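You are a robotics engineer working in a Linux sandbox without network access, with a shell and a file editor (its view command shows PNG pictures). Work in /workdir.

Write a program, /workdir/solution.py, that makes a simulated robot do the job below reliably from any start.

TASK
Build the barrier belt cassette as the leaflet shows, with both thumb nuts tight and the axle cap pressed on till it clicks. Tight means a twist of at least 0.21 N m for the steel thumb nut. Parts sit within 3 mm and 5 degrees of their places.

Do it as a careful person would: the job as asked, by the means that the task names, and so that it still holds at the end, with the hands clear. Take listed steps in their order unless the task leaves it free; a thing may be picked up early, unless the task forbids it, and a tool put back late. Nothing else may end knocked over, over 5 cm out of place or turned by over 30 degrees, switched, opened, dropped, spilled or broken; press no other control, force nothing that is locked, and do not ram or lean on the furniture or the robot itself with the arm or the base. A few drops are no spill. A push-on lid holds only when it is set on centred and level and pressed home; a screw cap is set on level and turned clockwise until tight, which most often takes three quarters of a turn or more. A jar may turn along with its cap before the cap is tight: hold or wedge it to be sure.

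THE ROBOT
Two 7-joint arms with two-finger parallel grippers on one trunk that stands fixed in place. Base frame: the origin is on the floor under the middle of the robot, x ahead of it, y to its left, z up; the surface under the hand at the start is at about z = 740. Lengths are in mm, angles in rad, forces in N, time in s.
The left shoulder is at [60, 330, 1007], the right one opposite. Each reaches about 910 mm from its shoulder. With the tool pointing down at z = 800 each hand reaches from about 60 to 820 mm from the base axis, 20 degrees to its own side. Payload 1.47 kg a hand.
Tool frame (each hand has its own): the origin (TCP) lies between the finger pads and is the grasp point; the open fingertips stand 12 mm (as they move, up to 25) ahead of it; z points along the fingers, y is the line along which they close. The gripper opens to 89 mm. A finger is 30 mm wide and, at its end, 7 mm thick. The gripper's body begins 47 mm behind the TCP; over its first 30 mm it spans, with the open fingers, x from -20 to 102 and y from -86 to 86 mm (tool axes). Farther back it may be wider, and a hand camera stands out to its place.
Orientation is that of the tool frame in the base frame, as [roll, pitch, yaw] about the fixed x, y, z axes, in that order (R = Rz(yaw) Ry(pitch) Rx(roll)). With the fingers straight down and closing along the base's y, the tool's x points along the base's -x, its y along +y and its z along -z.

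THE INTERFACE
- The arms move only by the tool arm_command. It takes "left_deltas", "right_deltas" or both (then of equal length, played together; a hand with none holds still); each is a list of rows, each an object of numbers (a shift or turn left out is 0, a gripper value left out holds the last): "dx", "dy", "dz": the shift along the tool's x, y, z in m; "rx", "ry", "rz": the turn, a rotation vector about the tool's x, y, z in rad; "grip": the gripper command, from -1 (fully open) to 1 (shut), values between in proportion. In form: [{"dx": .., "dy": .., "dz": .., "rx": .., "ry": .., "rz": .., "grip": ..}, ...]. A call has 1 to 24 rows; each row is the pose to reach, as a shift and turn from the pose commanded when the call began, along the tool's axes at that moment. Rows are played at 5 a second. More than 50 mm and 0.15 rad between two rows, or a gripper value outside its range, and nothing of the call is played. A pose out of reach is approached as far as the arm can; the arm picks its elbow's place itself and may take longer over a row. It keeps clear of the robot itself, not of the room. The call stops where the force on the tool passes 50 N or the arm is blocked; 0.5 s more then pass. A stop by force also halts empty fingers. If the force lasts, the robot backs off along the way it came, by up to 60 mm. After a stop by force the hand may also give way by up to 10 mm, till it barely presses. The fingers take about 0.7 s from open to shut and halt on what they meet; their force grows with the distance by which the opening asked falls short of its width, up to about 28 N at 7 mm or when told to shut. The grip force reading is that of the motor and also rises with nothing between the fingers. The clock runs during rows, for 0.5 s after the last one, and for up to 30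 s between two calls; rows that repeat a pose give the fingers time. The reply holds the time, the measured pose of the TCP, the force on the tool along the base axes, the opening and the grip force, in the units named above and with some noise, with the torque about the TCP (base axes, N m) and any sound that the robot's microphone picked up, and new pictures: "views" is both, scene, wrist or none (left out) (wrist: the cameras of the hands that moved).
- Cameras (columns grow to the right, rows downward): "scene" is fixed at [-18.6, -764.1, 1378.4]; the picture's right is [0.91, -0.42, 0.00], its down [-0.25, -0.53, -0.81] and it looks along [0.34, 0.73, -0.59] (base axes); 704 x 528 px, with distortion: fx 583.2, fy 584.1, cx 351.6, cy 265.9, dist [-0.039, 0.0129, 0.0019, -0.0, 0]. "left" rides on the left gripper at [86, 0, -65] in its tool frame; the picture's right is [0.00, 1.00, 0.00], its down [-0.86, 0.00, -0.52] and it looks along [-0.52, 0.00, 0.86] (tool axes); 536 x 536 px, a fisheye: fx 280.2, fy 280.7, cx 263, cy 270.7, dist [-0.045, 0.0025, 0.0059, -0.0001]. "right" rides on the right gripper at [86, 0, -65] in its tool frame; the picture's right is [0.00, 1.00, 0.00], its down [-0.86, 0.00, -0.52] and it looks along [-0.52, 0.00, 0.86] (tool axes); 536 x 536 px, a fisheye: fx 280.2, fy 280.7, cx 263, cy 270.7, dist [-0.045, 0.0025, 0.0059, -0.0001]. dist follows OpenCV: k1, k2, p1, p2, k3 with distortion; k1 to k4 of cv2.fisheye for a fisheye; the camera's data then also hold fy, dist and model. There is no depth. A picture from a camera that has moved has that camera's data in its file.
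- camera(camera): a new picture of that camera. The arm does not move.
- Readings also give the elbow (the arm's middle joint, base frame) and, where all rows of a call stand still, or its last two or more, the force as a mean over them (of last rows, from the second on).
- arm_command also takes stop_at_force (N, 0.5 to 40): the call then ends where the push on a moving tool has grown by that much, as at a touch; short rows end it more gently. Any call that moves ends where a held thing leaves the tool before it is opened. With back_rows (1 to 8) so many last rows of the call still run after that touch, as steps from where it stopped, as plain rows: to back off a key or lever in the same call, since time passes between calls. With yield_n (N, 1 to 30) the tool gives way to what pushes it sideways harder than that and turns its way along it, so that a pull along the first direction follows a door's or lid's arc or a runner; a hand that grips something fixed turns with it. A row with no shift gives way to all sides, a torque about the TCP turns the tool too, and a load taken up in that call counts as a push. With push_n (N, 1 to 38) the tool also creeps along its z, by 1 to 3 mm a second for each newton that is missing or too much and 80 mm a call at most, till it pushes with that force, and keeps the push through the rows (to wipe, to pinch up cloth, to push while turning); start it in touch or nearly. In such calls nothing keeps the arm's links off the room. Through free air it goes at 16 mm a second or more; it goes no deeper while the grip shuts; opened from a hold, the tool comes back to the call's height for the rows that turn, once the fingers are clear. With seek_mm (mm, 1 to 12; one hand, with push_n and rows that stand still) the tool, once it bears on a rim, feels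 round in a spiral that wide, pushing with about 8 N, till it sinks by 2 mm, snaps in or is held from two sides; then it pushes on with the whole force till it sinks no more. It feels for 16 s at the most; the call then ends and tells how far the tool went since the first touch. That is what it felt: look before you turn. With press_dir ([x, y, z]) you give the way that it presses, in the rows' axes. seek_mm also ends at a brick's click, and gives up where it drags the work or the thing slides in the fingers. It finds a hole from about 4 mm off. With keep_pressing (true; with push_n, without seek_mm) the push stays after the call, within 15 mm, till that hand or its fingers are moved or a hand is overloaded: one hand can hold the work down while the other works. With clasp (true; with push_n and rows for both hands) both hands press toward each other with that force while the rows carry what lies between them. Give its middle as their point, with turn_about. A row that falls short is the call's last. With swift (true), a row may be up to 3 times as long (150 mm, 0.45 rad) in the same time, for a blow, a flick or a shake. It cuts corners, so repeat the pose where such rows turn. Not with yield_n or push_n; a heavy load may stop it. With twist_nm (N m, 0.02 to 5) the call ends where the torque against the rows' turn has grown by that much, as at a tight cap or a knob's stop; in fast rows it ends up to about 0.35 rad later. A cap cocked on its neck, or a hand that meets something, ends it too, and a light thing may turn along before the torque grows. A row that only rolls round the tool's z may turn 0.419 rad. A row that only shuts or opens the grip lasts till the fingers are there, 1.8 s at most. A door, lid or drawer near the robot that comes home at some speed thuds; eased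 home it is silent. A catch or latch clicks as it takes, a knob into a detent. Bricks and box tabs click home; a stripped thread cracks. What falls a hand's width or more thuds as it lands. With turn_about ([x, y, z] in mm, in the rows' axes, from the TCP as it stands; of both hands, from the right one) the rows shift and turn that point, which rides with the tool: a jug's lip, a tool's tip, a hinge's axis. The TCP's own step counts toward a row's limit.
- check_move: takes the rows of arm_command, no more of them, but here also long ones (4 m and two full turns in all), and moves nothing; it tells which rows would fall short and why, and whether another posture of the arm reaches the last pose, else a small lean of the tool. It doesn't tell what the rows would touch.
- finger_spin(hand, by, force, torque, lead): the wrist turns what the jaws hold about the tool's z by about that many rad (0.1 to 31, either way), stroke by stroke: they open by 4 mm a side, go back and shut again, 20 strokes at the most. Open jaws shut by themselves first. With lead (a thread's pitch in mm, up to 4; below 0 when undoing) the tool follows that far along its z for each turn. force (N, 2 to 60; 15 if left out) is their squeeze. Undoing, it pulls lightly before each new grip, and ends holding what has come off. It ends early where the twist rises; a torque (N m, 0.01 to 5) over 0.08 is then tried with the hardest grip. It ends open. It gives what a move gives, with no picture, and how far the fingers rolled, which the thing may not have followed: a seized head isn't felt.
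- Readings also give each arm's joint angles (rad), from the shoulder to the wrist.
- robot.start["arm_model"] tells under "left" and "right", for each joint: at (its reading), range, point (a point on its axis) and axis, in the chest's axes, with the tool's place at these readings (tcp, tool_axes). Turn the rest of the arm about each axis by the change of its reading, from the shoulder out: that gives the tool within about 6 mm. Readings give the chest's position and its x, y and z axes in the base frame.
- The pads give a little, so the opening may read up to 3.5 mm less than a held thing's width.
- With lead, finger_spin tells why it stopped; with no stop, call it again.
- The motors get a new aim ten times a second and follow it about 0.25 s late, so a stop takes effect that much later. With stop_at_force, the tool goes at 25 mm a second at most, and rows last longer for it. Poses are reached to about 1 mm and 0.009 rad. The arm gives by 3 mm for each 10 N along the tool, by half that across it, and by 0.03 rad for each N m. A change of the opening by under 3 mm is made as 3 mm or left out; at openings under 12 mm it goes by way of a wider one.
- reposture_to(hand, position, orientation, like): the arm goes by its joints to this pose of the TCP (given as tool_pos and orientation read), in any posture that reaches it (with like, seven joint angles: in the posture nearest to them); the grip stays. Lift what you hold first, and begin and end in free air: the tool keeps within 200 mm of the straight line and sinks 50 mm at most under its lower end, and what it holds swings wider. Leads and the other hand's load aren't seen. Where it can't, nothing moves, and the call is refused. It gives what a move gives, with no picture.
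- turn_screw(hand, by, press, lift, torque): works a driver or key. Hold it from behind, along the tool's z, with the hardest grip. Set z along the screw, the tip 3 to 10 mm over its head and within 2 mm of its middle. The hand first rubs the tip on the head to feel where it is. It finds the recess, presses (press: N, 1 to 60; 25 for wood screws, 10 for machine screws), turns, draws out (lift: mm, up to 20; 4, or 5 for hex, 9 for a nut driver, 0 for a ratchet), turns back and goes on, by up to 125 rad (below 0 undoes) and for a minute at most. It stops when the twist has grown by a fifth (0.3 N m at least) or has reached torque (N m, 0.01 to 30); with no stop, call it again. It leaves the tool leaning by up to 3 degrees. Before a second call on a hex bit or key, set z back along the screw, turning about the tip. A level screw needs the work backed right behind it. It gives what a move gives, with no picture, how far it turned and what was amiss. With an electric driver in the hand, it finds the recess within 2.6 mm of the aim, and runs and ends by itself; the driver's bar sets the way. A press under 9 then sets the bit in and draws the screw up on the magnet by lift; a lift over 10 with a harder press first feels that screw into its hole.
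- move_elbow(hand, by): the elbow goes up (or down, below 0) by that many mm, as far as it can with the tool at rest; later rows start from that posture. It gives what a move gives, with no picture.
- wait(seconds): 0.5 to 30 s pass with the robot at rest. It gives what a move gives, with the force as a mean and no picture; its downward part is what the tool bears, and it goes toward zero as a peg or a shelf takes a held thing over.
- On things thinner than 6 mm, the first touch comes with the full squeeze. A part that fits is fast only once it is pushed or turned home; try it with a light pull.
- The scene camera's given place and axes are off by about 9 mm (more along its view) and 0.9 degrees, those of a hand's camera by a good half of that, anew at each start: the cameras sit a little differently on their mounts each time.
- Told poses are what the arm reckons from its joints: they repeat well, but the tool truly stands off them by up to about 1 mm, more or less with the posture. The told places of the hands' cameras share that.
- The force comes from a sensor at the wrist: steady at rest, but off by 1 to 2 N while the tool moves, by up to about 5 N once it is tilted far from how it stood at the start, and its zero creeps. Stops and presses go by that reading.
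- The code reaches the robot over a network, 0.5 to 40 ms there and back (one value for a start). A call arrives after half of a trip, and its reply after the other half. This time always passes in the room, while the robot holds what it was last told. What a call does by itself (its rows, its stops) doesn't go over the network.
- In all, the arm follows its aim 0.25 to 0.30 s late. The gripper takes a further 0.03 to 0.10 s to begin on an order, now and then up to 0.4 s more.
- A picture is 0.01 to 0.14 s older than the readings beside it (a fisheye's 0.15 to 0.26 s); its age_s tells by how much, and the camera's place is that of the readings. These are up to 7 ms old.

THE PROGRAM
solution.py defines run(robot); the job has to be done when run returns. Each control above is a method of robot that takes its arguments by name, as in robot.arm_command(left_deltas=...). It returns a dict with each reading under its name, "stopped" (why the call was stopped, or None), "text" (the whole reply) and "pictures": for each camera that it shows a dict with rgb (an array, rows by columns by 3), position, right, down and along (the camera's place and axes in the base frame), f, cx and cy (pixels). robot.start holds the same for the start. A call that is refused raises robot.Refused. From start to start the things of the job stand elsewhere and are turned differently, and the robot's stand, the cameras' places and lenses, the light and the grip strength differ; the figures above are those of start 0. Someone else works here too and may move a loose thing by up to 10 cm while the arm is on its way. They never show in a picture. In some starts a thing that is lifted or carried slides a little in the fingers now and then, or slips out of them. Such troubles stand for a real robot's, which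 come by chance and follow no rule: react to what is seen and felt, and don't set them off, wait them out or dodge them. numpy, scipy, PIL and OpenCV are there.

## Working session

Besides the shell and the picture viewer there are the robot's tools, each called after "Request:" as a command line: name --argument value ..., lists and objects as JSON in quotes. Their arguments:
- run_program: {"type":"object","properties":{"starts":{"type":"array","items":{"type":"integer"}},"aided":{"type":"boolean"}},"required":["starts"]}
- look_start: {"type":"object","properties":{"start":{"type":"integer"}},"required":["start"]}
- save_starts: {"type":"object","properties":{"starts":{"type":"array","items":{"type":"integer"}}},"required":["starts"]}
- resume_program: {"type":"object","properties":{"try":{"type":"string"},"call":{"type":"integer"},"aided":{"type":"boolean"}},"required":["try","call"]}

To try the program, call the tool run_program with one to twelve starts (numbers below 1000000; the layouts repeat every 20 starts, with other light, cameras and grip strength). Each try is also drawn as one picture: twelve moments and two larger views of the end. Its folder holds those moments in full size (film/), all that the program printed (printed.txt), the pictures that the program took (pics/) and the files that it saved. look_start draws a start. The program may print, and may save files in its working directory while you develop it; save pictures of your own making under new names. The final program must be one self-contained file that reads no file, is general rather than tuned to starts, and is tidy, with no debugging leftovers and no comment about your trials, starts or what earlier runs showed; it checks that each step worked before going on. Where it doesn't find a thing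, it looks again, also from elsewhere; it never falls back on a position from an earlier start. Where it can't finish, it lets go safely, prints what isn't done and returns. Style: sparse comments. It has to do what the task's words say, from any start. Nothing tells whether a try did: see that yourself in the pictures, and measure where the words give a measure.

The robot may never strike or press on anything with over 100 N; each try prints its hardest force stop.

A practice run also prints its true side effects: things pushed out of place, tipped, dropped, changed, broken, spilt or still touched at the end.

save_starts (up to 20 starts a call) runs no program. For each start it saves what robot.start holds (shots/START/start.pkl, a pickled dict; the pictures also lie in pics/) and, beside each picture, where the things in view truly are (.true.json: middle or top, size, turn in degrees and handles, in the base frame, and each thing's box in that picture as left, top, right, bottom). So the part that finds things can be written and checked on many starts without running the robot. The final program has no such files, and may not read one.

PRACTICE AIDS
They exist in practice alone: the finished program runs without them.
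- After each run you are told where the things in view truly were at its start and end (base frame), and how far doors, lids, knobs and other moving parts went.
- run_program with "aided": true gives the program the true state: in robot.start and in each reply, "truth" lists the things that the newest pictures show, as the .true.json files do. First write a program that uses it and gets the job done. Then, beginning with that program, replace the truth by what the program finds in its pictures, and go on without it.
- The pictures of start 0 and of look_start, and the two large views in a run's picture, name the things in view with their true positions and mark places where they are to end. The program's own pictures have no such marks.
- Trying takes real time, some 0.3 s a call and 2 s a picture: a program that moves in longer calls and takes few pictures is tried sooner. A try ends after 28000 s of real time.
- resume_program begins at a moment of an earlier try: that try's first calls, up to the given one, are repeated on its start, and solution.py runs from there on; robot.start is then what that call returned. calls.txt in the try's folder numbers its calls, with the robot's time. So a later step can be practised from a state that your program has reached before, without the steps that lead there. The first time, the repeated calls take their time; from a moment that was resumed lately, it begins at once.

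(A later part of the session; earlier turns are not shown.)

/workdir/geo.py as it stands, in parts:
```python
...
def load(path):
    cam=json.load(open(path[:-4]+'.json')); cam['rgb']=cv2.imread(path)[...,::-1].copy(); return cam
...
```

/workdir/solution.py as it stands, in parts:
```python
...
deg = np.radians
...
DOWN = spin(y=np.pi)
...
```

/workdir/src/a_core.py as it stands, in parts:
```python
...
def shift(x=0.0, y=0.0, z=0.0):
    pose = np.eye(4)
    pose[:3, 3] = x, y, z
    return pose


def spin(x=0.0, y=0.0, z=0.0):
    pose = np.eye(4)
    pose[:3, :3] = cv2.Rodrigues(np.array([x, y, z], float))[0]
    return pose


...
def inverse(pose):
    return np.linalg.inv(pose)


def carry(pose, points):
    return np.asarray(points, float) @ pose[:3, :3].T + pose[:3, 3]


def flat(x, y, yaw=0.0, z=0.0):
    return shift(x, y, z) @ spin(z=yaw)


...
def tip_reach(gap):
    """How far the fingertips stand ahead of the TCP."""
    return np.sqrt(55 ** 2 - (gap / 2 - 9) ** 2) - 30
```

```bash
cd /workdir && cat > t7.py <<'EOF'
from lab import *
from scipy.optimize import differential_evolution
rods=[(0,0,138)]+[(x,y,126 if (x,y) in STUDS else 114) for x,y in CORNERS]+[(x,y,96) for x,y in PINS]
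P=np.array([(x,y,z,4) for x,y,t in rods for z in np.arange(t-4,12,-3)]+[(s*(48.15+k),y,23.8,0) for s in(-1,1) for k in (0,3,6,8) for y in np.arange(-40,40,1.5)]+[(s*48.15,y,z,0) for s in(-1,1) for z in (21,18) for y in np.arange(-40,40,1.5)])
def rb(q,c,h,r):
    o=np.abs(q-c)-(np.array(h)-r);return np.linalg.norm(o.clip(0),axis=1)+o.max(1).clip(None,0)-r
def sdf(q,gap):
    tip=tip_reach(gap);half=gap/2;z=q[:,2]
    lo=np.interp(-z,[47,77,96,120],[-17.5,-22,-27,-31]);hi=np.interp(-z,[47,77,96,120],[26.5,29,31,33])
    o=np.c_[np.abs(q[:,0]-(lo+hi)/2)-(hi-lo)/2,np.abs(q[:,1])-52,z+47]+6
    D={'body':np.linalg.norm(o.clip(0),axis=1)+o.max(1).clip(None,0)-6,'box':rb(q,(-42,0,-100),(12,15,20),0)}
    a=q.copy();a[:,1]=abs(a[:,1])
    D['fing']=rb(a,(0,half+3.5,tip-21),(15,3.5,21),0);D['back']=rb(a,(0,half+10,tip-24.5),(8,3,17.5),0)
    D['knuck']=rb(a,(0,half+11,tip-55),(14,8,15),2);D['link']=np.minimum(rb(a,(0,half+24,tip-53),(7,10,7),0),rb(a,(0,half+33,tip-78),(7,19,18),0))
    return D
def tool(sx,x,z0,up):
    phi,tilt,off,roll=x
    w=12*abs(np.sin(deg(phi)))+20*abs(np.cos(deg(phi)))
    return flat(25*sx,0,deg(phi),z0+up)@DOWN@spin(x=deg(roll))@spin(y=deg(tilt))@shift(-off,0,-tip_reach(w)),w
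def per(sx,x,z0,up):
    T,w=tool(sx,x,z0,up);q=carry(inverse(T),P[:,:3])
    return {k:(d-P[:,3]) for k,d in sdf(q,w+1).items()}
def cost(x,*a): return -min(d.min() for d in per(a[0],x,*a[1:]).values())
if __name__=='__main__':
  for z0,up in ((13,8),(14,10),(17,9.5),(20,9.5)):
    for sx in (1,-1):
        for c in (45,135,225,315):
            r=differential_evolution(cost,[(c-30,c+30),(-18,18),(-10,10),(-4,4)],args=(sx,z0,up),maxiter=40,popsize=12,seed=1,tol=.001,polish=False)
            D=per(sx,r.x,z0,up)
            print(z0,up,sx,r.x.round(1),round(-r.fun,1),{k:(float(d.min().round(1)),*P[d.argmin(),:2].astype(int).tolist()) for k,d in D.items() if d.min()<-r.fun+1.5})
EOF
timeout 500 python3 t7.py
```

```text
13 8 1 [28.3 11.4 -1.6  3.1] 1.8 {'body': (1.8, 49, 49), 'fing': (1.8, 48, -10), 'link': (1.8, 49, -49)}
13 8 1 [105.7  -8.4  -4.7  -4. ] -0.2 {'body': (-0.2, 0, 0), 'back': (0.9, 48, -7), 'knuck': (-0.2, 0, 0)}
13 8 1 [253.2  -8.5  -6.   -1.5] 1.6 {'body': (1.6, 0, 0), 'box': (1.9, 0, 0), 'fing': (1.6, 48, 15), 'back': (2.6, 0, 0), 'knuck': (1.6, 0, 0)}
13 8 1 [318.9  11.1  -0.1   4. ] -1.5 {'body': (-1.3, 49, 49), 'fing': (-0.9, 48, 3), 'link': (-1.5, -11, -51)}
13 8 -1 [72.9 -8.3 -4.3  4. ] -0.2 {'body': (-0.2, -11, -51), 'back': (1.0, -48, -7), 'knuck': (-0.2, 0, 0)}
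13 8 -1 [149.8   9.4  -1.3  -4. ] 1.5 {'body': (1.5, -49, 49), 'fing': (1.5, -48, -10), 'link': (1.6, -49, -49)}
13 8 -1 [250.6  12.9   4.7  -3.9] 0.1 {'body': (0.1, 0, 0), 'fing': (0.4, -48, -14), 'back': (0.1, -48, -5)}
13 8 -1 [290.9  -8.9  -3.4   1.1] 1.0 {'body': (1.1, -49, 49), 'box': (2.2, 0, 0), 'fing': (1.0, -48, 12), 'back': (1.5, 0, 0), 'knuck': (1.0, 0, 0)}
14 10 1 [28.1 11.7 -1.4  3.1] 2.1 {'body': (2.1, 49, 49), 'fing': (2.1, 48, -10), 'link': (2.1, 49, -49)}
14 10 1 [108.5  -8.   -5.1  -4. ] 1.0 {'body': (1.0, 0, 0), 'fing': (1.1, 48, -14), 'back': (2.4, 0, 0), 'knuck': (1.0, 0, 0)}
14 10 1 [253.7  -8.4  -6.4   0.1] 1.8 {'body': (1.9, 49, 49), 'fing': (1.8, 48, 17), 'back': (2.8, 0, 0), 'knuck': (1.8, 0, 0)}
14 10 1 [286.6   9.7  10.    1.8] -0.5 {'body': (-0.5, 49, -49), 'box': (-0.5, 49, -49), 'fing': (0.6, 48, -19)}
14 10 -1 [71.3 -8.  -5.1  4. ] 1.0 {'body': (1.0, -11, -51), 'fing': (1.1, -48, -14), 'back': (2.4, 0, 0), 'knuck': (1.0, 0, 0)}
14 10 -1 [150.3   9.8  -1.3  -2.9] 1.7 {'body': (1.7, -49, 49), 'fing': (1.7, -48, -10), 'link': (1.7, -49, -49)}
14 10 -1 [250.1  14.4   3.3  -4. ] 0.9 {'body': (0.9, 0, 0), 'fing': (1.2, -48, -13), 'back': (2.1, 0, 0)}
14 10 -1 [289.2  -8.4  -4.7   0.4] 1.3 {'body': (1.3, -49, 49), 'fing': (1.3, -48, 14), 'back': (2.1, 0, 0), 'knuck': (1.3, 0, 0)}
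17 9.5 1 [27.7  2.2 10.   4. ] 2.7 {'body': (2.8, 0, 0), 'fing': (2.7, 51, 0), 'link': (2.9, 49, -49)}
17 9.5 1 [107.7  -7.8  -6.   -3.6] 1.4 {'body': (1.4, 49, -49), 'fing': (1.5, 48, -14), 'back': (2.9, 0, 0), 'knuck': (1.4, 0, 0)}
17 9.5 1 [224.9  -0.8 -10.    1.7] 1.9 {'body': (1.9, 0, 0), 'box': (1.9, 0, 0), 'fing': (1.9, 54, 3)}
17 9.5 1 [287.   10.1  10.    0.9] -0.1 {'body': (-0.1, 49, -49), 'box': (-0.1, 49, -49), 'fing': (0.5, 48, -19)}
17 9.5 -1 [74.3 -8.2 -7.1  4. ] 2.0 {'body': (2.0, -11, -51), 'fing': (2.0, -48, -17), 'back': (3.4, 0, 0), 'knuck': (2.0, 0, 0)}
17 9.5 -1 [152.5   2.2  10.   -3.9] 2.7 {'body': (2.8, 0, 0), 'fing': (2.7, -51, 0), 'link': (2.7, -49, -49)}
17 9.5 -1 [251.2  15.2   3.4  -3.8] 1.8 {'body': (1.8, -49, -49), 'fing': (1.8, -48, -13), 'back': (1.8, 0, 0)}
17 9.5 -1 [317.5  -0.4 -10.   -2.1] 1.9 {'body': (1.9, 0, 0), 'box': (1.9, 0, 0), 'fing': (1.9, -54, 2)}
20 9.5 1 [38.7  4.6 10.   4. ] 4.7 {'body': (4.7, 0, 0), 'fing': (4.7, 51, 5)}
20 9.5 1 [116.4  -4.7 -10.   -0.7] 3.4 {'body': (3.4, 11, -51), 'fing': (3.4, 51, -14), 'link': (3.5, -11, -51)}
20 9.5 1 [224.7  -1.5 -10.    2.9] 4.1 {'body': (4.3, 0, 0), 'box': (4.2, 0, 0), 'fing': (4.1, 56, 3)}
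20 9.5 1 [289.6  10.1  10.   -0.3] 1.3 {'body': (1.3, -11, -51), 'box': (1.3, 49, -49), 'fing': (1.4, 48, -17)}
20 9.5 -1 [63.1 -4.9 -9.4  0.9] 3.4 {'body': (3.4, 0, 0), 'fing': (3.4, -51, -14), 'link': (3.4, 11, -51)}
20 9.5 -1 [151.4   4.    8.5  -4. ] 4.1 {'body': (4.1, -49, -49), 'fing': (5.0, -51, 0), 'link': (4.1, -49, -49)}
20 9.5 -1 [252.   15.2   4.1  -3.9] 2.2 {'body': (2.2, -49, -49), 'fing': (2.2, -48, -13), 'back': (2.2, 0, 0)}
20 9.5 -1 [315.2  -1.5 -10.   -3. ] 4.1 {'body': (4.3, 0, 0), 'box': (4.3, 0, 0), 'fing': (4.1, -56, 5)}
```

```bash
cd /workdir && ls && wc -l src/* && cat src/a_core.py src/b_shapes.py
```

```text
base3.json
cal7.pkl
cand.pkl
crop.py
fitlab.py
geo.py
he3.json
lab.py
m1.py
m2.py
m2b.py
m3.py
m4.json
m4.py
m5.json
m5.py
mini.py
pics
runs
sheet.py
shots
solution.py
src
start0
t1.py
t2.py
t3.py
t4.py
t5.py
t6.py
t7.py
top.py
truth20.json
v
   84 src/a_core.py
  187 src/b_shapes.py
  219 src/b_vision.py
  106 src/c_arm.py
   22 src/dev_gather.py
  618 total
"""Builds the barrier belt cassette in the order of its leaflet.

Lengths are in mm and heights count from the table top. Poses are 4 x 4 matrices.
"""
from collections import namedtuple
from dataclasses import dataclass, field
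from functools import cached_property

import cv2
import numpy as np
from scipy import ndimage
from scipy.spatial.transform import Rotation

TABLE_Z = 740.0
FULL_GAP = 88.8
TURN = 2 * np.pi
deg = np.radians


class Failed(Exception):
    """A step did not work."""


# Poses

def shift(x=0.0, y=0.0, z=0.0):
    pose = np.eye(4)
    pose[:3, 3] = x, y, z
    return pose


def spin(x=0.0, y=0.0, z=0.0):
    pose = np.eye(4)
    pose[:3, :3] = cv2.Rodrigues(np.array([x, y, z], float))[0]
    return pose


def nudge(six):
    return shift(*six[:3]) @ spin(*six[3:6])


def six_of(pose):
    return np.r_[pose[:3, 3], Rotation.from_matrix(pose[:3, :3]).as_rotvec()]


def inverse(pose):
    return np.linalg.inv(pose)


def carry(pose, points):
    return np.asarray(points, float) @ pose[:3, :3].T + pose[:3, 3]


def flat(x, y, yaw=0.0, z=0.0):
    return shift(x, y, z) @ spin(z=yaw)


def yaw_of(pose):
    return np.arctan2(-pose[0, 1], pose[1, 1])


def apart(a, b):
    return float(np.hypot(*(a[:2, 3] - b[:2, 3])))


def raised(pose, by):
    return shift(z=by) @ pose


def at_height(pose, z):
    return raised(pose, z - pose[2, 3])


DOWN = spin(y=np.pi)


def camera_over(x, y, yaw, height):
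    """The upright tool pose that puts the hand camera above a point."""
    return flat(x, y, yaw, height - 65) @ DOWN @ shift(x=-86)


def tip_reach(gap):
    """How far the fingertips stand ahead of the TCP."""
    return np.sqrt(55 ** 2 - (gap / 2 - 9) ** 2) - 30


# Shapes

Solid = namedtuple('Solid', 'x y low high half_x half_y round')


def post(radius, high, low=0.0, x=0.0, y=0.0):
    return Solid(x, y, low, high, radius, radius, True)


def block(half_x, half_y, high, low=0.0, x=0.0, y=0.0):
    return Solid(x, y, low, high, half_x, half_y, False)


def ring(radius, z, count=16, x=0.0, y=0.0):
    """Edge points round a level circle, as rows of place and direction."""
    angle = (np.arange(count) + 0.5) * TURN / count
    cos, sin = np.cos(angle), np.sin(angle)
    return np.c_[x + radius * cos, y + radius * sin, np.full(count, z), -sin, cos, np.zeros(count)]


def line(start, end, count):
    start, way = np.array(start, float), np.subtract(end, start)
    share = (np.arange(count)[:, None] + 1) / (count + 1)
    return np.c_[start + share * way, np.tile(way / np.linalg.norm(way), (count, 1))]


def frame(half_x, half_y, z, count_x, count_y, x=0.0, y=0.0):
    corners = [(x + a * half_x, y + b * half_y, z) for a, b in ((-1, -1), (1, -1), (1, 1), (-1, 1), (-1, -1))]
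    return np.vstack([line(corners[i], corners[i + 1], (count_x, count_y)[i % 2]) for i in range(4)])


def move_edges(pose, edges):
    return np.c_[carry(pose, edges[:, :3]), edges[:, 3:] @ pose[:3, :3].T]


@dataclass
class Shape:
    """A thing in its own frame: its bulk, its edges, its round flanks, and the colours on and around it."""
    solids: list
    rims: list
    flanks: list = field(default_factory=list)
    spots: list = field(default_factory=list)
    ground: list = field(default_factory=list)

    def __add__(self, other):
        return Shape(self.solids + other.solids, self.rims + other.rims, self.flanks + other.flanks,
                     self.spots + other.spots, self.ground + other.ground)

    def moved(self, pose):
        """Its bulk and edges after a shift and quarter turns about z."""
        def move(solid):
            x, y, low = carry(pose, (solid.x, solid.y, solid.low))
            halves = np.abs(pose[:2, :2]) @ (solid.half_x, solid.half_y)
            return Solid(x, y, low, solid.high + pose[2, 3], *halves, solid.round)
        return Shape([move(solid) for solid in self.solids], [move_edges(pose, rim) for rim in self.rims],
                     [move(solid) for solid in self.flanks])

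    @property
    def height(self):
        return max(solid.high for solid in self.solids)

    @cached_property
    def cloud(self):
        """Points on its sides and tops."""
        points = []
        for x, y, low, high, half_x, half_y, is_round in self.solids:
            for scale, bottom in ((1, low), (0.5, high), (0, high)):
                a, b = scale * half_x + 0.01, scale * half_y + 0.01
                for z in np.arange(high, bottom - 0.1, -8):
                    points.append(ring(a, z, int(a) + 4, x, y) if is_round else
                                  frame(a, b, z, int(a / 3) + 1, int(b / 3) + 1, x, y))
        return np.vstack(points)[:, :3]

    def edges(self, eye):
        edges = list(self.rims)
        for solid in self.flanks:
            x, y = eye[0] - solid.x, eye[1] - solid.y
            spread = np.arccos(min(1, solid.half_x / np.hypot(x, y)))
            for angle in np.arctan2(y, x) + np.array([-spread, spread]):
                at = solid.x + solid.half_x * np.cos(angle), solid.y + solid.half_x * np.sin(angle)
                edges.append(line((*at, solid.low), (*at, solid.high), int((solid.high - solid.low) / 11) + 2))
        return np.vstack(edges)


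def blocked(points, eye, solids, margin=-0.15):
    """Which points the solids hide from the eye."""
    rays = eye - points
    rays = np.where(np.abs(rays) < 1e-6, 1e-6, rays)
    hidden = np.zeros(len(points), bool)
    for solid in solids:
        low = np.array([solid.x - solid.half_x, solid.y - solid.half_y, solid.low]) - margin
        high = np.array([solid.x + solid.half_x, solid.y + solid.half_y, solid.high]) + margin
        a, b = (low - points) / rays, (high - points) / rays
        enter, leave = np.minimum(a, b).max(1).clip(0), np.maximum(a, b).min(1).clip(None, 1)
        if solid.round:
            offset, level = points[:, :2] - (solid.x, solid.y), rays[:, :2]
            nearest = np.clip(-(offset * level).sum(1) / (level ** 2).sum(1), enter, np.maximum(enter, leave))
            leave[np.linalg.norm(offset + nearest[:, None] * level, axis=1) > solid.half_x + margin] = -1
        hidden |= leave > enter
    return hidden


def gripper(gap):
    """The hand as boxes in the tool frame; the last two are the camera and its stalk."""
    tip, half = tip_reach(gap), gap / 2
    boxes = [block(22.5, 52, -47, -62, x=4), block(25, 52, -62, -80, x=3), block(29, 51, -80, -100, x=2),
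             block(38, 50, -100, -260), block(12, 15, -80, -120, x=-42)]
    for side in (-1, 1):
        boxes += [block(15, 3.5, tip, tip - 42, y=side * (half + 3.5)),
                  block(8, 3, tip - 7, tip - 42, y=side * (half + 10)),
                  block(14, 8, tip - 42, tip - 54, y=side * (half + 11)),
                  block(7, 10, tip - 46, tip - 60, y=side * (half + 24)),
                  block(7, 19, tip - 60, tip - 96, y=side * (min(half, 34) + 33))]
    return boxes + [block(17, 14, -60, -100, x=88), block(22, 6, -85, -125, x=52)]


def clearance(tool, gap, points):
    """How far the hand at a pose stays from points; below zero if it meets them."""
    local = carry(inverse(tool), points)
    local = local[np.hypot(local[:, 0] - 20, local[:, 1]) < 130]
    least = 50.0
    for x, y, low, high, half_x, half_y, _ in gripper(gap):
        out = np.abs(local - (x, y, (low + high) / 2)) - (half_x, half_y, (high - low) / 2)
        least = np.min(np.linalg.norm(out.clip(0), axis=1) + out.max(1).clip(None, 0), initial=least)
    return least


def disc(radius, bore, height, colour):
    shape = Shape([post(radius, height)], [ring(radius, height, 12 + 4 * int(radius / 4))],
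                  spots=[(colour, ring(0.6 * radius + 0.3 * bore, height, 8))],
                  ground=[('table', ring(radius + 9, height, 12))])
    return shape + Shape([], [ring(bore, height, 12)], spots=[('dark', ring(1, height, 3))]) if bore else shape


def tube(radius, height, colour):
    return Shape([post(radius, height)], [ring(radius, height), ring(4.6, height, 12)], [post(radius, height)],
                 [(colour, ring(0.5 * radius + 2.3, height, 8)), ('dark', ring(2, height, 4))])


def slab(half_x, half_y, height, counts, foot, spots, ground):
    corners = [(a * half_x, b * half_y) for a in (-1, 1) for b in (-1, 1)]
    rims = [frame(half_x, half_y, z, *counts) for z in (height, foot)]
    rims += [line((*at, foot), (*at, height), int(height / 15) + 2) for at in corners]
    return Shape([block(half_x, half_y, height)], rims, spots=spots, ground=ground)


PLATE = 12.0
CORNERS = [(49, 49), (-49, -49), (49, -49), (-49, 49)]
STUDS = CORNERS[2:]
PINS = [(11, -51), (-11, -51)]
SLOTS = [flat(-52.3, 0, np.pi / 2), flat(0, 52.3), flat(52.3, 0, np.pi / 2)]
AXLE_TOP, ROD_TOP, STUD_TOP, PIN_TOP, SLOT_TOP, POCKET_TOP = 138.0, 114.0, 126.0, 96.0, 24.0, 15.0


def base_shape():
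    rods = [(0, 0, AXLE_TOP)] + [(x, y, STUD_TOP if (x, y) in STUDS else ROD_TOP) for x, y in CORNERS]
    shape = Shape([block(59, 59, PLATE - 1)], [frame(59, 59, PLATE - 1, 16, 16)],
                  spots=[('grey', frame(38, 38, PLATE, 3, 3))], ground=[('table', frame(70, 70, 0, 3, 3))])
    for x, y, top in rods + [(x, y, PIN_TOP) for x, y in PINS]:
        shape += Shape([post(4, top - 2, PLATE, x, y)], [ring(2.9 if top == STUD_TOP else 2.2, top, 8, x, y)],
                       [post(3.9, top - 14, PLATE, x, y)])
    for slot in SLOTS:
        shape += Shape([block(40, 4.2, SLOT_TOP)], [frame(37.3, 2.45, SLOT_TOP, 8, 1)]).moved(slot)
        shape.spots.append(('dark', move_edges(slot, line((-37, 0, SLOT_TOP), (37, 0, SLOT_TOP), 6))))
    return shape + Shape([], [frame(7.6, 11.6, POCKET_TOP - 0.5, 2, 4, x) for x in (-25, 25)])


SHAPES = {
    'base': base_shape(),
    'pad': slab(6, 10, 13.5, (4, 7), 0, [('brown', frame(4, 8, 13, 1, 3)), ('brown', frame(3, 7, 4, 1, 3))],
                [('table', ring(22, 7, 12))]),
    'bush': disc(11.9, 4.4, 14, 'grey'),
    'drum': disc(26.4, 4.5, 13.5, 'yellow'),
    'spool': disc(27.5, 4.5, 50, 'red') + Shape([], [], [post(27.5, 50)], [('red', ring(22, 2, 8))]),
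    'nut': disc(14.6, 4.1, 16.3, 'grey'),
    'cap': disc(11, 0, 16, 'red') + Shape([], [ring(11, 0, 20)], spots=[('red', ring(7, 2, 8))]),
    'roller': tube(8.3, 88, 'yellow'),
    'pillar': tube(7.8, 93.5, 'grey'),
    'panel': slab(36.8, 1.9, 92, (12, 2), 12, [('dark', line((-41, 0, z), (41, 0, z), 9)) for z in (91, 55, 20)],
                  [('brown', frame(30, 14, 0, 4, 0))]),
    'lid': Shape([block(60, 60, 6), post(15.7, 20)],
                 [frame(60, 60, 6, 12, 12), ring(15.7, 20), ring(4.85, 20, 12)]
                 + [ring(4.9, 6, 8, x, y) for x, y in CORNERS],
                 spots=[('blue', frame(45, 45, 6, 3, 3))], ground=[('table', frame(70, 70, 0, 3, 3))]),
}
```

```bash
cd /workdir && cat src/b_vision.py src/c_arm.py
```

```text
# Vision

def ramp(value, zero, one):
    return np.clip((value - zero) / (one - zero), 0, 1)


def sample(image, pixels):
    rows = pixels.reshape(len(pixels), -1, 2).astype(np.float32)
    values = cv2.remap(image, rows, None, cv2.INTER_LINEAR)
    return values.reshape(pixels.shape[:-1] + image.shape[2:])


class View:
    """One picture of a hand camera."""

    def __init__(self, picture, arm):
        self.arm, self.hand, self.gap = arm, arm.pose, arm.gap
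        self.told = shift(*np.subtract(picture['position'], (0, 0, TABLE_Z)))
        axes = np.array([picture['right'], picture['down'], picture['along']], float).T
        self.told[:3, :3] = Rotation.from_matrix(axes).as_matrix()
        self.focal = np.array([picture['f'], picture['fy']])
        self.centre = np.array([picture['cx'], picture['cy']])
        self.lens = np.r_[picture['dist'][::-1], 1]
        self.image = cv2.GaussianBlur(np.asarray(picture['rgb'], np.float32), (0, 0), 0.6)
        self.colours = self.classify()

    @property
    def eye(self):
        return self.told @ self.arm.mount

    def classify(self):
        """How well each pixel matches each colour, judged against the table's own."""
        red, green, blue = cv2.split(np.log(cv2.GaussianBlur(self.image, (0, 0), 0.7) + 8))
        warm, cool, light = red - green, blue - green, np.maximum(red, green)
        table = (warm < -0.13) & (cool - warm > 0.1) & (cool < 0.2) & (light > 4)
        if table.sum() < 500:
            raise Failed('the table is not in view')
        teal = np.median(warm[table])
        warm, cool, light = warm - teal, cool - np.median(cool[table]), light - np.median(light[table])
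        self.raw = warm, cool, light
        return {
            'table': ramp(warm, 0.18, 0.11) * ramp(np.abs(cool), 0.17, 0.09) * ramp(light, -0.9, -0.7),
            'grey': ramp(warm, 0.1, 0.18) * ramp(warm, 0.5, 0.4) * ramp(np.abs(cool), 0.2, 0.13) * ramp(light, -0.7, -0.5),
            'brown': ramp(warm, 0.34, 0.44) * ramp(warm, 0.9, 0.8) * ramp(cool, -0.1, -0.17) * ramp(cool, -0.58, -0.45),
            'yellow': ramp(cool, -0.35, -0.5),
            'red': ramp(warm, 0.75, 0.95),
            'blue': ramp(cool, 0.15, 0.28),
            'dark': ramp(light, -0.1, -0.5),
        }

    def pixels(self, seen):
        """Projects points given in the camera's frame."""
        off = np.hypot(seen[..., 0], seen[..., 1]) + 1e-9
        angle = np.arctan2(off, seen[..., 2])
        return seen[..., :2] * (angle * np.polyval(self.lens, angle ** 2) / off)[..., None] * self.focal + self.centre

    def project(self, points):
        return self.pixels(carry(inverse(self.eye), points))

    def inside(self, pixels):
        size = self.image.shape[0]
        return (np.abs(pixels - size / 2).max(-1) < size / 2 - 5) & (np.linalg.norm(pixels - size / 2, axis=-1) < 0.53 * size)

    def shows(self, points, things=()):
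        """Which points are in the picture and hidden neither by the hand nor by the (shape, pose) things."""
        eye = self.eye[:3, 3]
        shown = self.inside(self.project(points))
        for solids, pose, margin in [(gripper(self.gap)[:-2], self.hand, 0.8)] + [
                (shape.solids, pose, -0.15) for shape, pose in things]:
            local = inverse(pose)
            shown &= ~blocked(carry(local, points), carry(local, eye), solids, margin)
        return shown

    def nearest_edges(self, seen, width):
        """For model edges in the camera's frame: the picture's edge next to each, its normal, and if there is one."""
        at = self.pixels(seen[:, :3])
        along = self.pixels(seen[:, :3] + 0.1 * seen[:, 3:]) - at
        along /= np.linalg.norm(along, axis=1, keepdims=True) + 1e-9
        across = along[:, ::-1] * (-1, 1)
        offsets = np.arange(-width - 1.5, width + 1.51, 0.25)
        lanes = at[:, None] + offsets[:, None] * across[:, None]
        profile = sum(sample(self.image, lanes + step * along[:, None]) for step in (-1, 0, 1)) / 3
        slope = np.linalg.norm(profile[:, 6:] - profile[:, :-6], axis=2)
        before, middle, after = slope[:, :-2], slope[:, 1:-1], slope[:, 2:]
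        offsets = offsets[4:-4]
        merit = ((middle >= before) & (middle > after)) * middle * np.exp(-0.5 * (offsets / width) ** 2)
        best = np.arange(len(at)), merit.argmax(1)
        bend = np.minimum(before[best] - 2 * middle[best] + after[best], -1e-6)
        offset = offsets[best[1]] + 0.125 * np.clip((before[best] - after[best]) / bend, -2, 2)
        return at + offset[:, None] * across, across, merit.max(1) > 11


Sighting = namedtuple('Sighting', 'view shape place others', defaults=[()])


def fit(sightings, spread, widths=(4, 2.5, 1.5, 1.5), start=None):
    """Fits values, with the given spread about zero, so that each sighting's shape at place(values) lies on
    the picture's edges. Returns them and, for each sighting, the share of its edges that were found."""
    spread = np.array(spread, float)
    values = np.zeros(len(spread)) if start is None else np.array(start, float)
    for width in widths:
        pairs = []
        for view, shape, place, others in sightings:
            pose = place(values)
            edges = shape.edges(carry(inverse(pose), view.eye[:3, 3]))
            edges = edges[view.shows(carry(pose, edges[:, :3]), [(shape, pose), *others])]
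            if len(edges) < 6:
                return values, np.zeros(len(sightings))
            lens = inverse(view.eye)
            pairs.append((view, place, lens, edges[:, :3], *view.nearest_edges(move_edges(lens @ pose, edges), width)))

        def misses(trial):
            return [((view.pixels(carry(lens @ place(trial), points)) - target) * across).sum(1)
                    for view, place, lens, points, target, across, _ in pairs]

        found = np.concatenate([pair[-1] for pair in pairs])
        miss = np.concatenate(misses(values))
        slopes = np.array([np.concatenate(misses(values + step)) - miss for step in np.diag(spread * 0.01)]).T / 0.01
        change = np.zeros(len(values))
        for scale in np.geomspace(width, max(0.35, width / 6), 6):
            weight = found / (1 + ((miss + slopes @ change) / scale) ** 2) / max(0.6, width / 3) ** 2
            change = -np.linalg.solve(slopes.T @ (weight[:, None] * slopes) + np.eye(len(values)),
                                      slopes.T @ (weight * miss) + values / spread)
        values = values + change * spread
    return values, np.array([np.mean(pair[-1] & (np.abs(miss) < 0.9)) for pair, miss in zip(pairs, misses(values))])


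def refine(view, shape, pose, others=(), spread=(5, 5, 0.1, 0.5), widths=(4, 2.5, 1.5, 1.5)):
    """Fits x, y, yaw and height of a standing thing."""
    def place(values):
        return pose @ flat(*values)
    values, support = fit([Sighting(view, shape, place, others)], spread, widths)
    return place(values), support[0]


def colour_match(view, shape, pose, others=()):
    """The worst share of a group of the shape's spots that have their colour."""
    shares = [1.0]
    for groups, hiding, unseen in ((shape.spots, others, 0.0), (shape.ground, [(shape, pose), *others], 1.0)):
        for colour, spots in groups:
            points = carry(pose, spots[:, :3])
            points = points[view.shows(points, hiding)]
            enough = len(points) >= len(spots) / 3
            shares.append(sample(view.colours[colour], view.project(points)).mean() if enough else unseen)
    return min(shares)


def candidates(view, shape, around, reach, yaws, step=2.0, count=4):
    """The likeliest poses of a standing shape within reach of a pose, by edge directions and colours."""
    edges = np.vstack(shape.rims)
    edges = edges[np.abs(edges[:, 5]) < 0.5][::len(edges) // 130 + 1]
    spots = shape.spots + shape.ground
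    probes = [(None, edges, 1)] + [(colour, points, 1 / len(spots)) for colour, points in spots]
    inner = int(reach / step)
    border = int(max(np.hypot(*points[:, :2].T).max() for _, points, _ in probes) / step) + 2
    axis = np.arange(-inner - border, inner + border + 1) * step
    grid = np.stack(np.meshgrid(axis, axis, [0], indexing='ij'), -1)[:, :, 0] + around[:3, 3]
    planes, layers = {}, {}

    def layer(z, channel):
        if z not in planes:
            pixels = view.project(grid + (0, 0, z))
            scale = step * view.focal[0] / max(view.eye[2, 3] - around[2, 3] - z, 50)
            image = np.log(sample(cv2.GaussianBlur(view.image, (0, 0), 0.4 * scale), pixels) + 20)
            dx, dy = np.gradient(image, axis=(0, 1))
            tensor = np.dstack([(dx * dx - dy * dy).sum(2), 2 * (dx * dy).sum(2)])
            tensor *= (view.inside(pixels) / ((dx * dx + dy * dy).sum(2) + 0.012))[..., None]
            planes[z] = pixels, cv2.GaussianBlur(tensor, (0, 0), 0.6)
        if (z, channel) not in layers:
            pixels, tensor = planes[z]
            layers[z, channel] = (sample(view.colours[channel], pixels) if channel in view.colours else
                                  tensor @ np.float32([-np.cos(channel * TURN / 12), -np.sin(channel * TURN / 12)]))
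        return layers[z, channel]

    scores = np.zeros((len(yaws), 2 * inner + 1, 2 * inner + 1), np.float32)
    for score, yaw in zip(scores, yaws):
        for colour, part, weight in probes:
            total = np.zeros_like(score)
            for x, y, z, tx, ty, _ in move_edges(spin(z=yaw), part):
                i, j = border + round(x / step), border + round(y / step)
                channel = colour or round(np.arctan2(ty, tx) * 12 / np.pi) % 12
                total += layer(round(z), channel)[i:i + len(score), j:j + len(score)]
            score += total * (weight / len(part))
    best, found = scores.max(0), []
    for _ in range(count):
        i, j = np.unravel_index(best.argmax(), best.shape)
        x, y, z = grid[border + i, border + j]
        found.append((flat(x, y, yaws[scores[:, i, j].argmax()], z), best[i, j]))
        cv2.circle(best, (int(j), int(i)), int(16 / step), -1, -1)
    return found


def best_quarter(views, shape, pose):
    """Settles which way round a nearly square thing stands."""
    turns = [pose @ spin(z=quarter * TURN / 4) for quarter in range(4)]
    return max(turns, key=lambda turned: sum(refine(view, shape, turned, widths=(1.5,))[1] for view in views))


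def calibrate(views, shape, around):
    """Finds how the camera sits on its mount from views of one thing. Returns the thing's pose and support."""
    arm = views[0].arm
    arm.mount = np.eye(4)
    poses = [candidates(view, shape, around, 36, np.arange(120) * TURN / 120, count=1)[0][0] for view in views]
    poses = [refine(view, shape, pose, spread=(5, 5, 0.05, 10), widths=(5, 4, 3, 2))[0]
             for view, pose in zip(views, poses)]
    terms = np.vstack([np.c_[np.eye(3)[:, :2], -view.told[:3, :3]] for view in views])
    x, y, *offset = np.linalg.lstsq(terms, np.concatenate([pose[:3, 3] for pose in poses]), rcond=None)[0]
    arm.mount = shift(*offset)
    pose = best_quarter(views, shape, flat(x, y, yaw_of(poses[0])))

    def placer(eye):
        return lambda values: eye @ inverse(nudge(values)) @ inverse(eye) @ pose @ flat(*values[6:])

    values, support = fit([Sighting(view, shape, placer(view.eye)) for view in views],
                          (3, 3, 3, 0.01, 0.01, 0.01, 3, 3, 0.05), (3, 2, 1.5, 1.5))
    arm.mount = arm.mount @ nudge(values)
    return pose @ flat(*values[6:]), support.min()


# Arms

class Arm:
    def __init__(self, robot, side, readings):
        self.robot, self.side, self.readings = robot, side, readings
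        self.sign = 1 if side == 'left' else -1
        self.shoulder = np.array([60.0, 330.0 * self.sign])
        self.mount = np.eye(4)
        self.resync()

    def read(self, name):
        return np.array(self.readings[f'{self.side}_{name}'], float)

    @property
    def pose(self):
        pose = shift(*self.read('tool_pos') - (0, 0, TABLE_Z))
        pose[:3, :3] = Rotation.from_euler('xyz', self.read('orientation')).as_matrix()
        return pose

    @property
    def gap(self):
        return float(self.read('finger_gap'))

    def call(self, name, **arguments):
        reply = getattr(self.robot, name)(**arguments)
        self.readings.update(reply)
        return reply

    def resync(self):
        self.aim, self.samples = self.pose, 1

    def look(self):
        picture = self.call('camera', camera=self.side)['pictures'][self.side]
        return View(picture, self)

    def reach(self, pose):
        return float(np.hypot(*(pose[:2, 3] - self.shoulder)))

    def bearing(self, pose):
        x, y = pose[:2, 3] - self.shoulder
        return np.arctan2(y, x)

    def roll(self, pose):
        """The wrist's turn, counted from its dead zone where the camera faces the shoulder."""
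        return (yaw_of(pose) - self.bearing(pose)) % TURN

    def play(self, poses, gap=None, **options):
        """Plays poses as rows. Returns whether the arm got to the last one."""
        for first in range(0, len(poses), 24):
            part, rows = poses[first:first + 24], []
            for pose in part:
                six = six_of(inverse(self.aim) @ pose) / (1000, 1000, 1000, 1, 1, 1)
                rows.append(dict(zip(('dx', 'dy', 'dz', 'rx', 'ry', 'rz'), map(float, six))))
                if gap is not None:
                    rows[-1]['grip'] = float(np.clip(1 - 2 * gap / FULL_GAP, -1, 1))
            reply = self.call('arm_command', **{f'{self.side}_deltas': rows}, **options)
            miss = six_of(inverse(part[-1]) @ self.pose)
            if reply['stopped'] or np.linalg.norm(miss[:3]) > 3 or np.linalg.norm(miss[3:]) > 0.03:
                self.resync()
                return False
            self.aim = part[-1]
            if np.linalg.norm(self.read('contact_force')) < 3:
                self.samples = min(self.samples + 1, 6)
                self.aim = self.aim @ nudge(miss / self.samples)
        return True

    def path(self, start, goal, step=40.0):
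        """A straight line whose turn keeps out of the wrist's dead zone."""
        turn = self.roll(goal) + self.bearing(goal) - self.roll(start) - self.bearing(start)
        direct = (turn + np.pi) % TURN - np.pi
        turn = direct if abs(direct) < 0.2 else turn
        rest = six_of(inverse(spin(z=turn) @ start) @ goal)[3:]
        way = goal[:3, 3] - start[:3, 3]
        count = int(np.ceil(max(1, np.linalg.norm(way) / step, (abs(turn) + np.linalg.norm(rest)) / 0.13)))
        poses = []
        for share in np.arange(1, count + 1) / count:
            poses.append(spin(z=turn * share) @ start @ spin(*rest * share))
            poses[-1][:3, 3] = start[:3, 3] + way * share
        return poses

    def go(self, *goals, step=40.0, gap=None, **options):
        poses = [self.aim]
        for goal in goals:
            poses += self.path(poses[-1], goal, step)
        return self.play(poses[1:] + poses[-1:], gap, **options)

    def set_gap(self, gap):
        self.play([self.aim] * 2, gap)

    def swing(self, goal):
        """Goes by the joints into the plain elbow-up posture."""
        like = [-self.sign * self.bearing(goal), -0.2, 0, 2.1, 0, 1.2, self.sign * (self.roll(goal) - np.pi)]
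        try:
            self.call('reposture_to', hand=self.side, position=(goal[:3, 3] + (0, 0, TABLE_Z)).tolist(),
                      orientation=Rotation.from_matrix(goal[:3, :3]).as_euler('xyz').tolist(),
                      like=[float(angle) for angle in like])
        except self.robot.Refused:
            return self.go(goal)
        self.resync()
        return np.linalg.norm(self.pose[:3, 3] - goal[:3, 3]) < 5

    def park(self):
        x, y = self.shoulder + (250, 0 if self.sign > 0 else -90)
        return self.swing(flat(x, y, np.pi, 380) @ DOWN)
```

```bash
cd /workdir && cat lab.py src/dev_gather.py t5.py; ls runs; python3 -c "
import json
t=json.load(open('truth20.json'))
print(type(t)); 
k=list(t)[0] if isinstance(t,dict) else 0
print(json.dumps(t[k])[:3000])"
```

```text
import glob,os,json,time,pickle
exec(''.join(open(f'/workdir/src/{n}.py').read() for n in ('a_core','b_shapes','b_vision','c_arm')))
from geo import save
TRUTH=json.load(open('/workdir/truth20.json'))
NOM=shift(86,0,-65);NOM[:3,:3]=Rotation.from_matrix(np.array([[0,1,0],[-.8548,0,-.5189],[-.5189,0,.8548]]).T).as_matrix()
class FakeArm:
    def __init__(s,side): s.side=side;s.mount=np.eye(4);s.gap=88.8;s.pose=np.eye(4)
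def views(folder,gap=88.8):
    arms={k:FakeArm(k) for k in ('left','right')};out={'left':[],'right':[]}
    for f in sorted(glob.glob(folder+'/pics/*.png')):
        n=os.path.basename(f)[:-4];side=n.split('_')[1]
        if side=='scene' or n.startswith('000'): continue
        p=json.load(open(f[:-4]+'.json'));p['rgb']=cv2.imread(f)[...,::-1]
        v=View(p,arms[side]);v.hand=v.told@inverse(NOM);v.name=n;out[side].append(v)
    return out
def truth(start,name): return [flat(t['centre'][0],t['centre'][1],deg(t['yaw']),t['foot_top_z'][0]-740) for t in TRUTH[str(start%20)] if t['name'].endswith(name)]
def show(v,things,s=3,box=None,pad=12):
    P=[]
    for shape,pose in things:
        e=shape.edges(carry(inverse(pose),v.eye[:3,3]));p=carry(pose,e[:,:3]);P.append(v.project(p[v.shows(p,things)]))
    uv=np.vstack(P) if P else np.zeros((0,2))
    if box is None: box=np.r_[np.maximum(uv.min(0)-pad,0),np.minimum(uv.max(0)+pad,535)].astype(int)
    box=np.array(box)
    im=cv2.resize(v.image[box[1]:box[3],box[0]:box[2]].clip(0,255).astype(np.uint8),None,fx=s,fy=s,interpolation=cv2.INTER_CUBIC)
    for p in uv: cv2.circle(im,tuple(int(a) for a in ((p-box[:2]+.5)*s-.5)*16),16,(255,0,255),-1,cv2.LINE_AA,4)
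    return im
def tile(ims,name='v/c1.png',cols=4,size=None):
    if size: ims=[cv2.resize(i,None,fx=size/max(i.shape[:2]),fy=size/max(i.shape[:2]),interpolation=cv2.INTER_AREA) for i in ims]
    h=max(i.shape[0] for i in ims);w=max(i.shape[1] for i in ims)
    ims=[np.pad(i,((0,h-i.shape[0]),(0,w-i.shape[1]),(0,0))) for i in ims]
    while len(ims)%cols: ims.append(ims[0]*0)
    save('/workdir/'+name,np.vstack([np.hstack(ims[i:i+cols]) for i in range(0,len(ims),cols)]))
np.set_printoptions(precision=2,suppress=True,linewidth=160)

class View:
    def __init__(self, picture, arm):
        print(arm.side, arm.readings['time_s'], arm.read('tool_pos'), arm.read('joint angles'), arm.read('elbow'))

def run(robot):
    readings = dict(robot.start)
    L, R = Arm(robot, 'left', readings), Arm(robot, 'right', readings)
    b = [t for t in robot.start['truth'] if 'base' in t['name']][0]['centre']
    print(L.park(), R.park())
    for A, spots in ((R, [(380, -470), (560, -400), (560, -150), (380, -150)]), (L, [(380, 300), (560, 300), (470, 100)])):
        for x, y in spots:
            ok = A.swing(camera_over(x, y, -A.sign * np.pi / 2, 375))
            if not ok: print('fail')
            A.play([A.aim]); A.look()
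        az = A.bearing(shift(*b))
        for roll, h in ((60, 300), (140, 265), (220, 300), (300, 265))[::A.sign]:
            ok = A.go(camera_over(b[0], b[1], az + deg(roll), h) @ shift(x=20))
            if not ok: print('fail')
            A.look()
        A.go(raised(A.aim, 80))
        A.park()
from lab import *
S=pickle.load(open('cand.pkl','rb'))
for k,L in S.items():
    if k in('lid','nut','cap'):
        a=np.array([l[3:] for l in L]);a=a[np.argsort(-a[:,0]*a[:,1]*a[:,2])]
        print(k,*[a[i] for i in range(0,100,7)]);continue
    ok=np.array([min(apart(l[2],t) for t in truth(l[0],k))<5 for l in L]);a=np.array([l[3:] for l in L])
    print(k,ok.sum(),'true',*[np.percentile(a[ok,i],[5,25,50]) for i in range(3)])
    m=a[:,0]*a[:,1]*a[:,2]
    F=[i for i in np.argsort(-m) if not ok[i]][:4]
    print('   false',*[(L[i][0],L[i][1][:3],int(min(apart(L[i][2],t) for t in truth(L[i][0],k))),a[i]) for i in F])
    best=[max([m[i] for i,l in enumerate(L) if l[0]==s and apart(l[2],t)<5]+[0]) for s in range(20,30) for t in truth(s,k)]
    print('   best true',np.sort(best)[:6],'false',m[F])
002_start0
003_start10
004_start10
005_start10
006_start17
007_start20
007_start21
007_start22
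007_start23
007_start24
007_start25
007_start26
007_start27
007_start28
007_start29
<class 'dict'>
[{"name": "cassette base", "centre": [385.0, 31.0, 809.0], "size": [120.0, 120.0, 138.0], "yaw": 91.0, "tilt": 0, "foot_top_z": [740.0, 878.0], "box": [-35, 66, 115, 204]}, {"name": "nylon bush", "centre": [538.0, -150.0, 747.0], "size": [24.0, 23.0, 14.0], "yaw": 128.0, "tilt": 0, "foot_top_z": [740.0, 754.0], "box": [10, 221, 22, 236]}, {"name": "nylon bush", "centre": [516.0, 63.0, 747.0], "size": [24.0, 23.0, 14.0], "yaw": 29.0, "tilt": 0, "foot_top_z": [740.0, 754.0], "box": [75, 197, 90, 215]}, {"name": "spring drum", "centre": [519.0, -84.0, 747.0], "size": [54.0, 53.0, 14.0], "yaw": 174.0, "tilt": 0, "foot_top_z": [740.0, 754.0], "box": [19, 200, 44, 233]}, {"name": "red belt spool", "centre": [249.0, -76.0, 765.0], "size": [56.0, 55.0, 50.0], "yaw": -55.0, "tilt": 0, "foot_top_z": [740.0, 790.0], "box": [-14, 45, 44, 113]}, {"name": "brake pad", "centre": [316.0, -426.0, 747.0], "size": [12.0, 20.0, 14.0], "yaw": 177.0, "tilt": 0, "foot_top_z": [740.0, 753.0]}, {"name": "brake pad", "centre": [464.0, -430.0, 747.0], "size": [12.0, 20.0, 14.0], "yaw": -71.0, "tilt": 0, "foot_top_z": [740.0, 753.0]}, {"name": "corner pillar", "centre": [293.0, 305.0, 799.0], "size": [16.0, 15.0, 94.0], "yaw": -112.0, "tilt": 0, "foot_top_z": [752.0, 845.0], "box": [187, 10, 228, 48]}, {"name": "corner pillar", "centre": [272.0, 254.0, 799.0], "size": [16.0, 15.0, 94.0], "yaw": -112.0, "tilt": 0, "foot_top_z": [752.0, 845.0], "box": [133, -2, 195, 47]}, {"name": "corner pillar", "centre": [348.0, 282.0, 799.0], "size": [16.0, 15.0, 94.0], "yaw": -112.0, "tilt": 0, "foot_top_z": [752.0, 845.0], "box": [168, 57, 209, 88]}, {"name": "corner pillar", "centre": [328.0, 231.0, 799.0], "size":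 [16.0, 15.0, 94.0], "yaw": -112.0, "tilt": 0, "foot_top_z": [752.0, 845.0], "box": [119, 45, 175, 85]}, {"name": "belt roller", "centre": [252.0, 203.0, 796.0], "size": [17.0, 16.0, 88.0], "yaw": -112.0, "tilt": 0, "foot_top_z": [752.0, 840.0], "box": [89, -9, 166, 50]}, {"name": "belt roller", "centre": [307.0, 180.0, 796.0], "size": [17.0, 16.0, 88.0], "yaw": -112.0, "tilt": 0, "foot_top_z": [752.0, 840.0], "box": [80, 36, 144, 85]}, {"name": "wall panel", "centre": [437.0, -256.0, 798.0], "size": [74.0, 4.0, 92.0], "yaw": 1.0, "tilt": 0, "foot_top_z": [752.0, 844.0], "box": [-39, 171, -13, 222]}, {"name": "wall panel", "centre": [437.0, -306.0, 798.0], "size": [74.0, 4.0, 92.0], "yaw": 1.0, "tilt": 0, "foot_top_z": [752.0, 844.0]}, {"name": "wall panel", "centre": [438.0, -356.0, 798.0], "size": [74.0, 4.0, 92.0], "yaw": 1.0, "tilt": 0, "foot_top_z": [752.0, 844.0]}]
```

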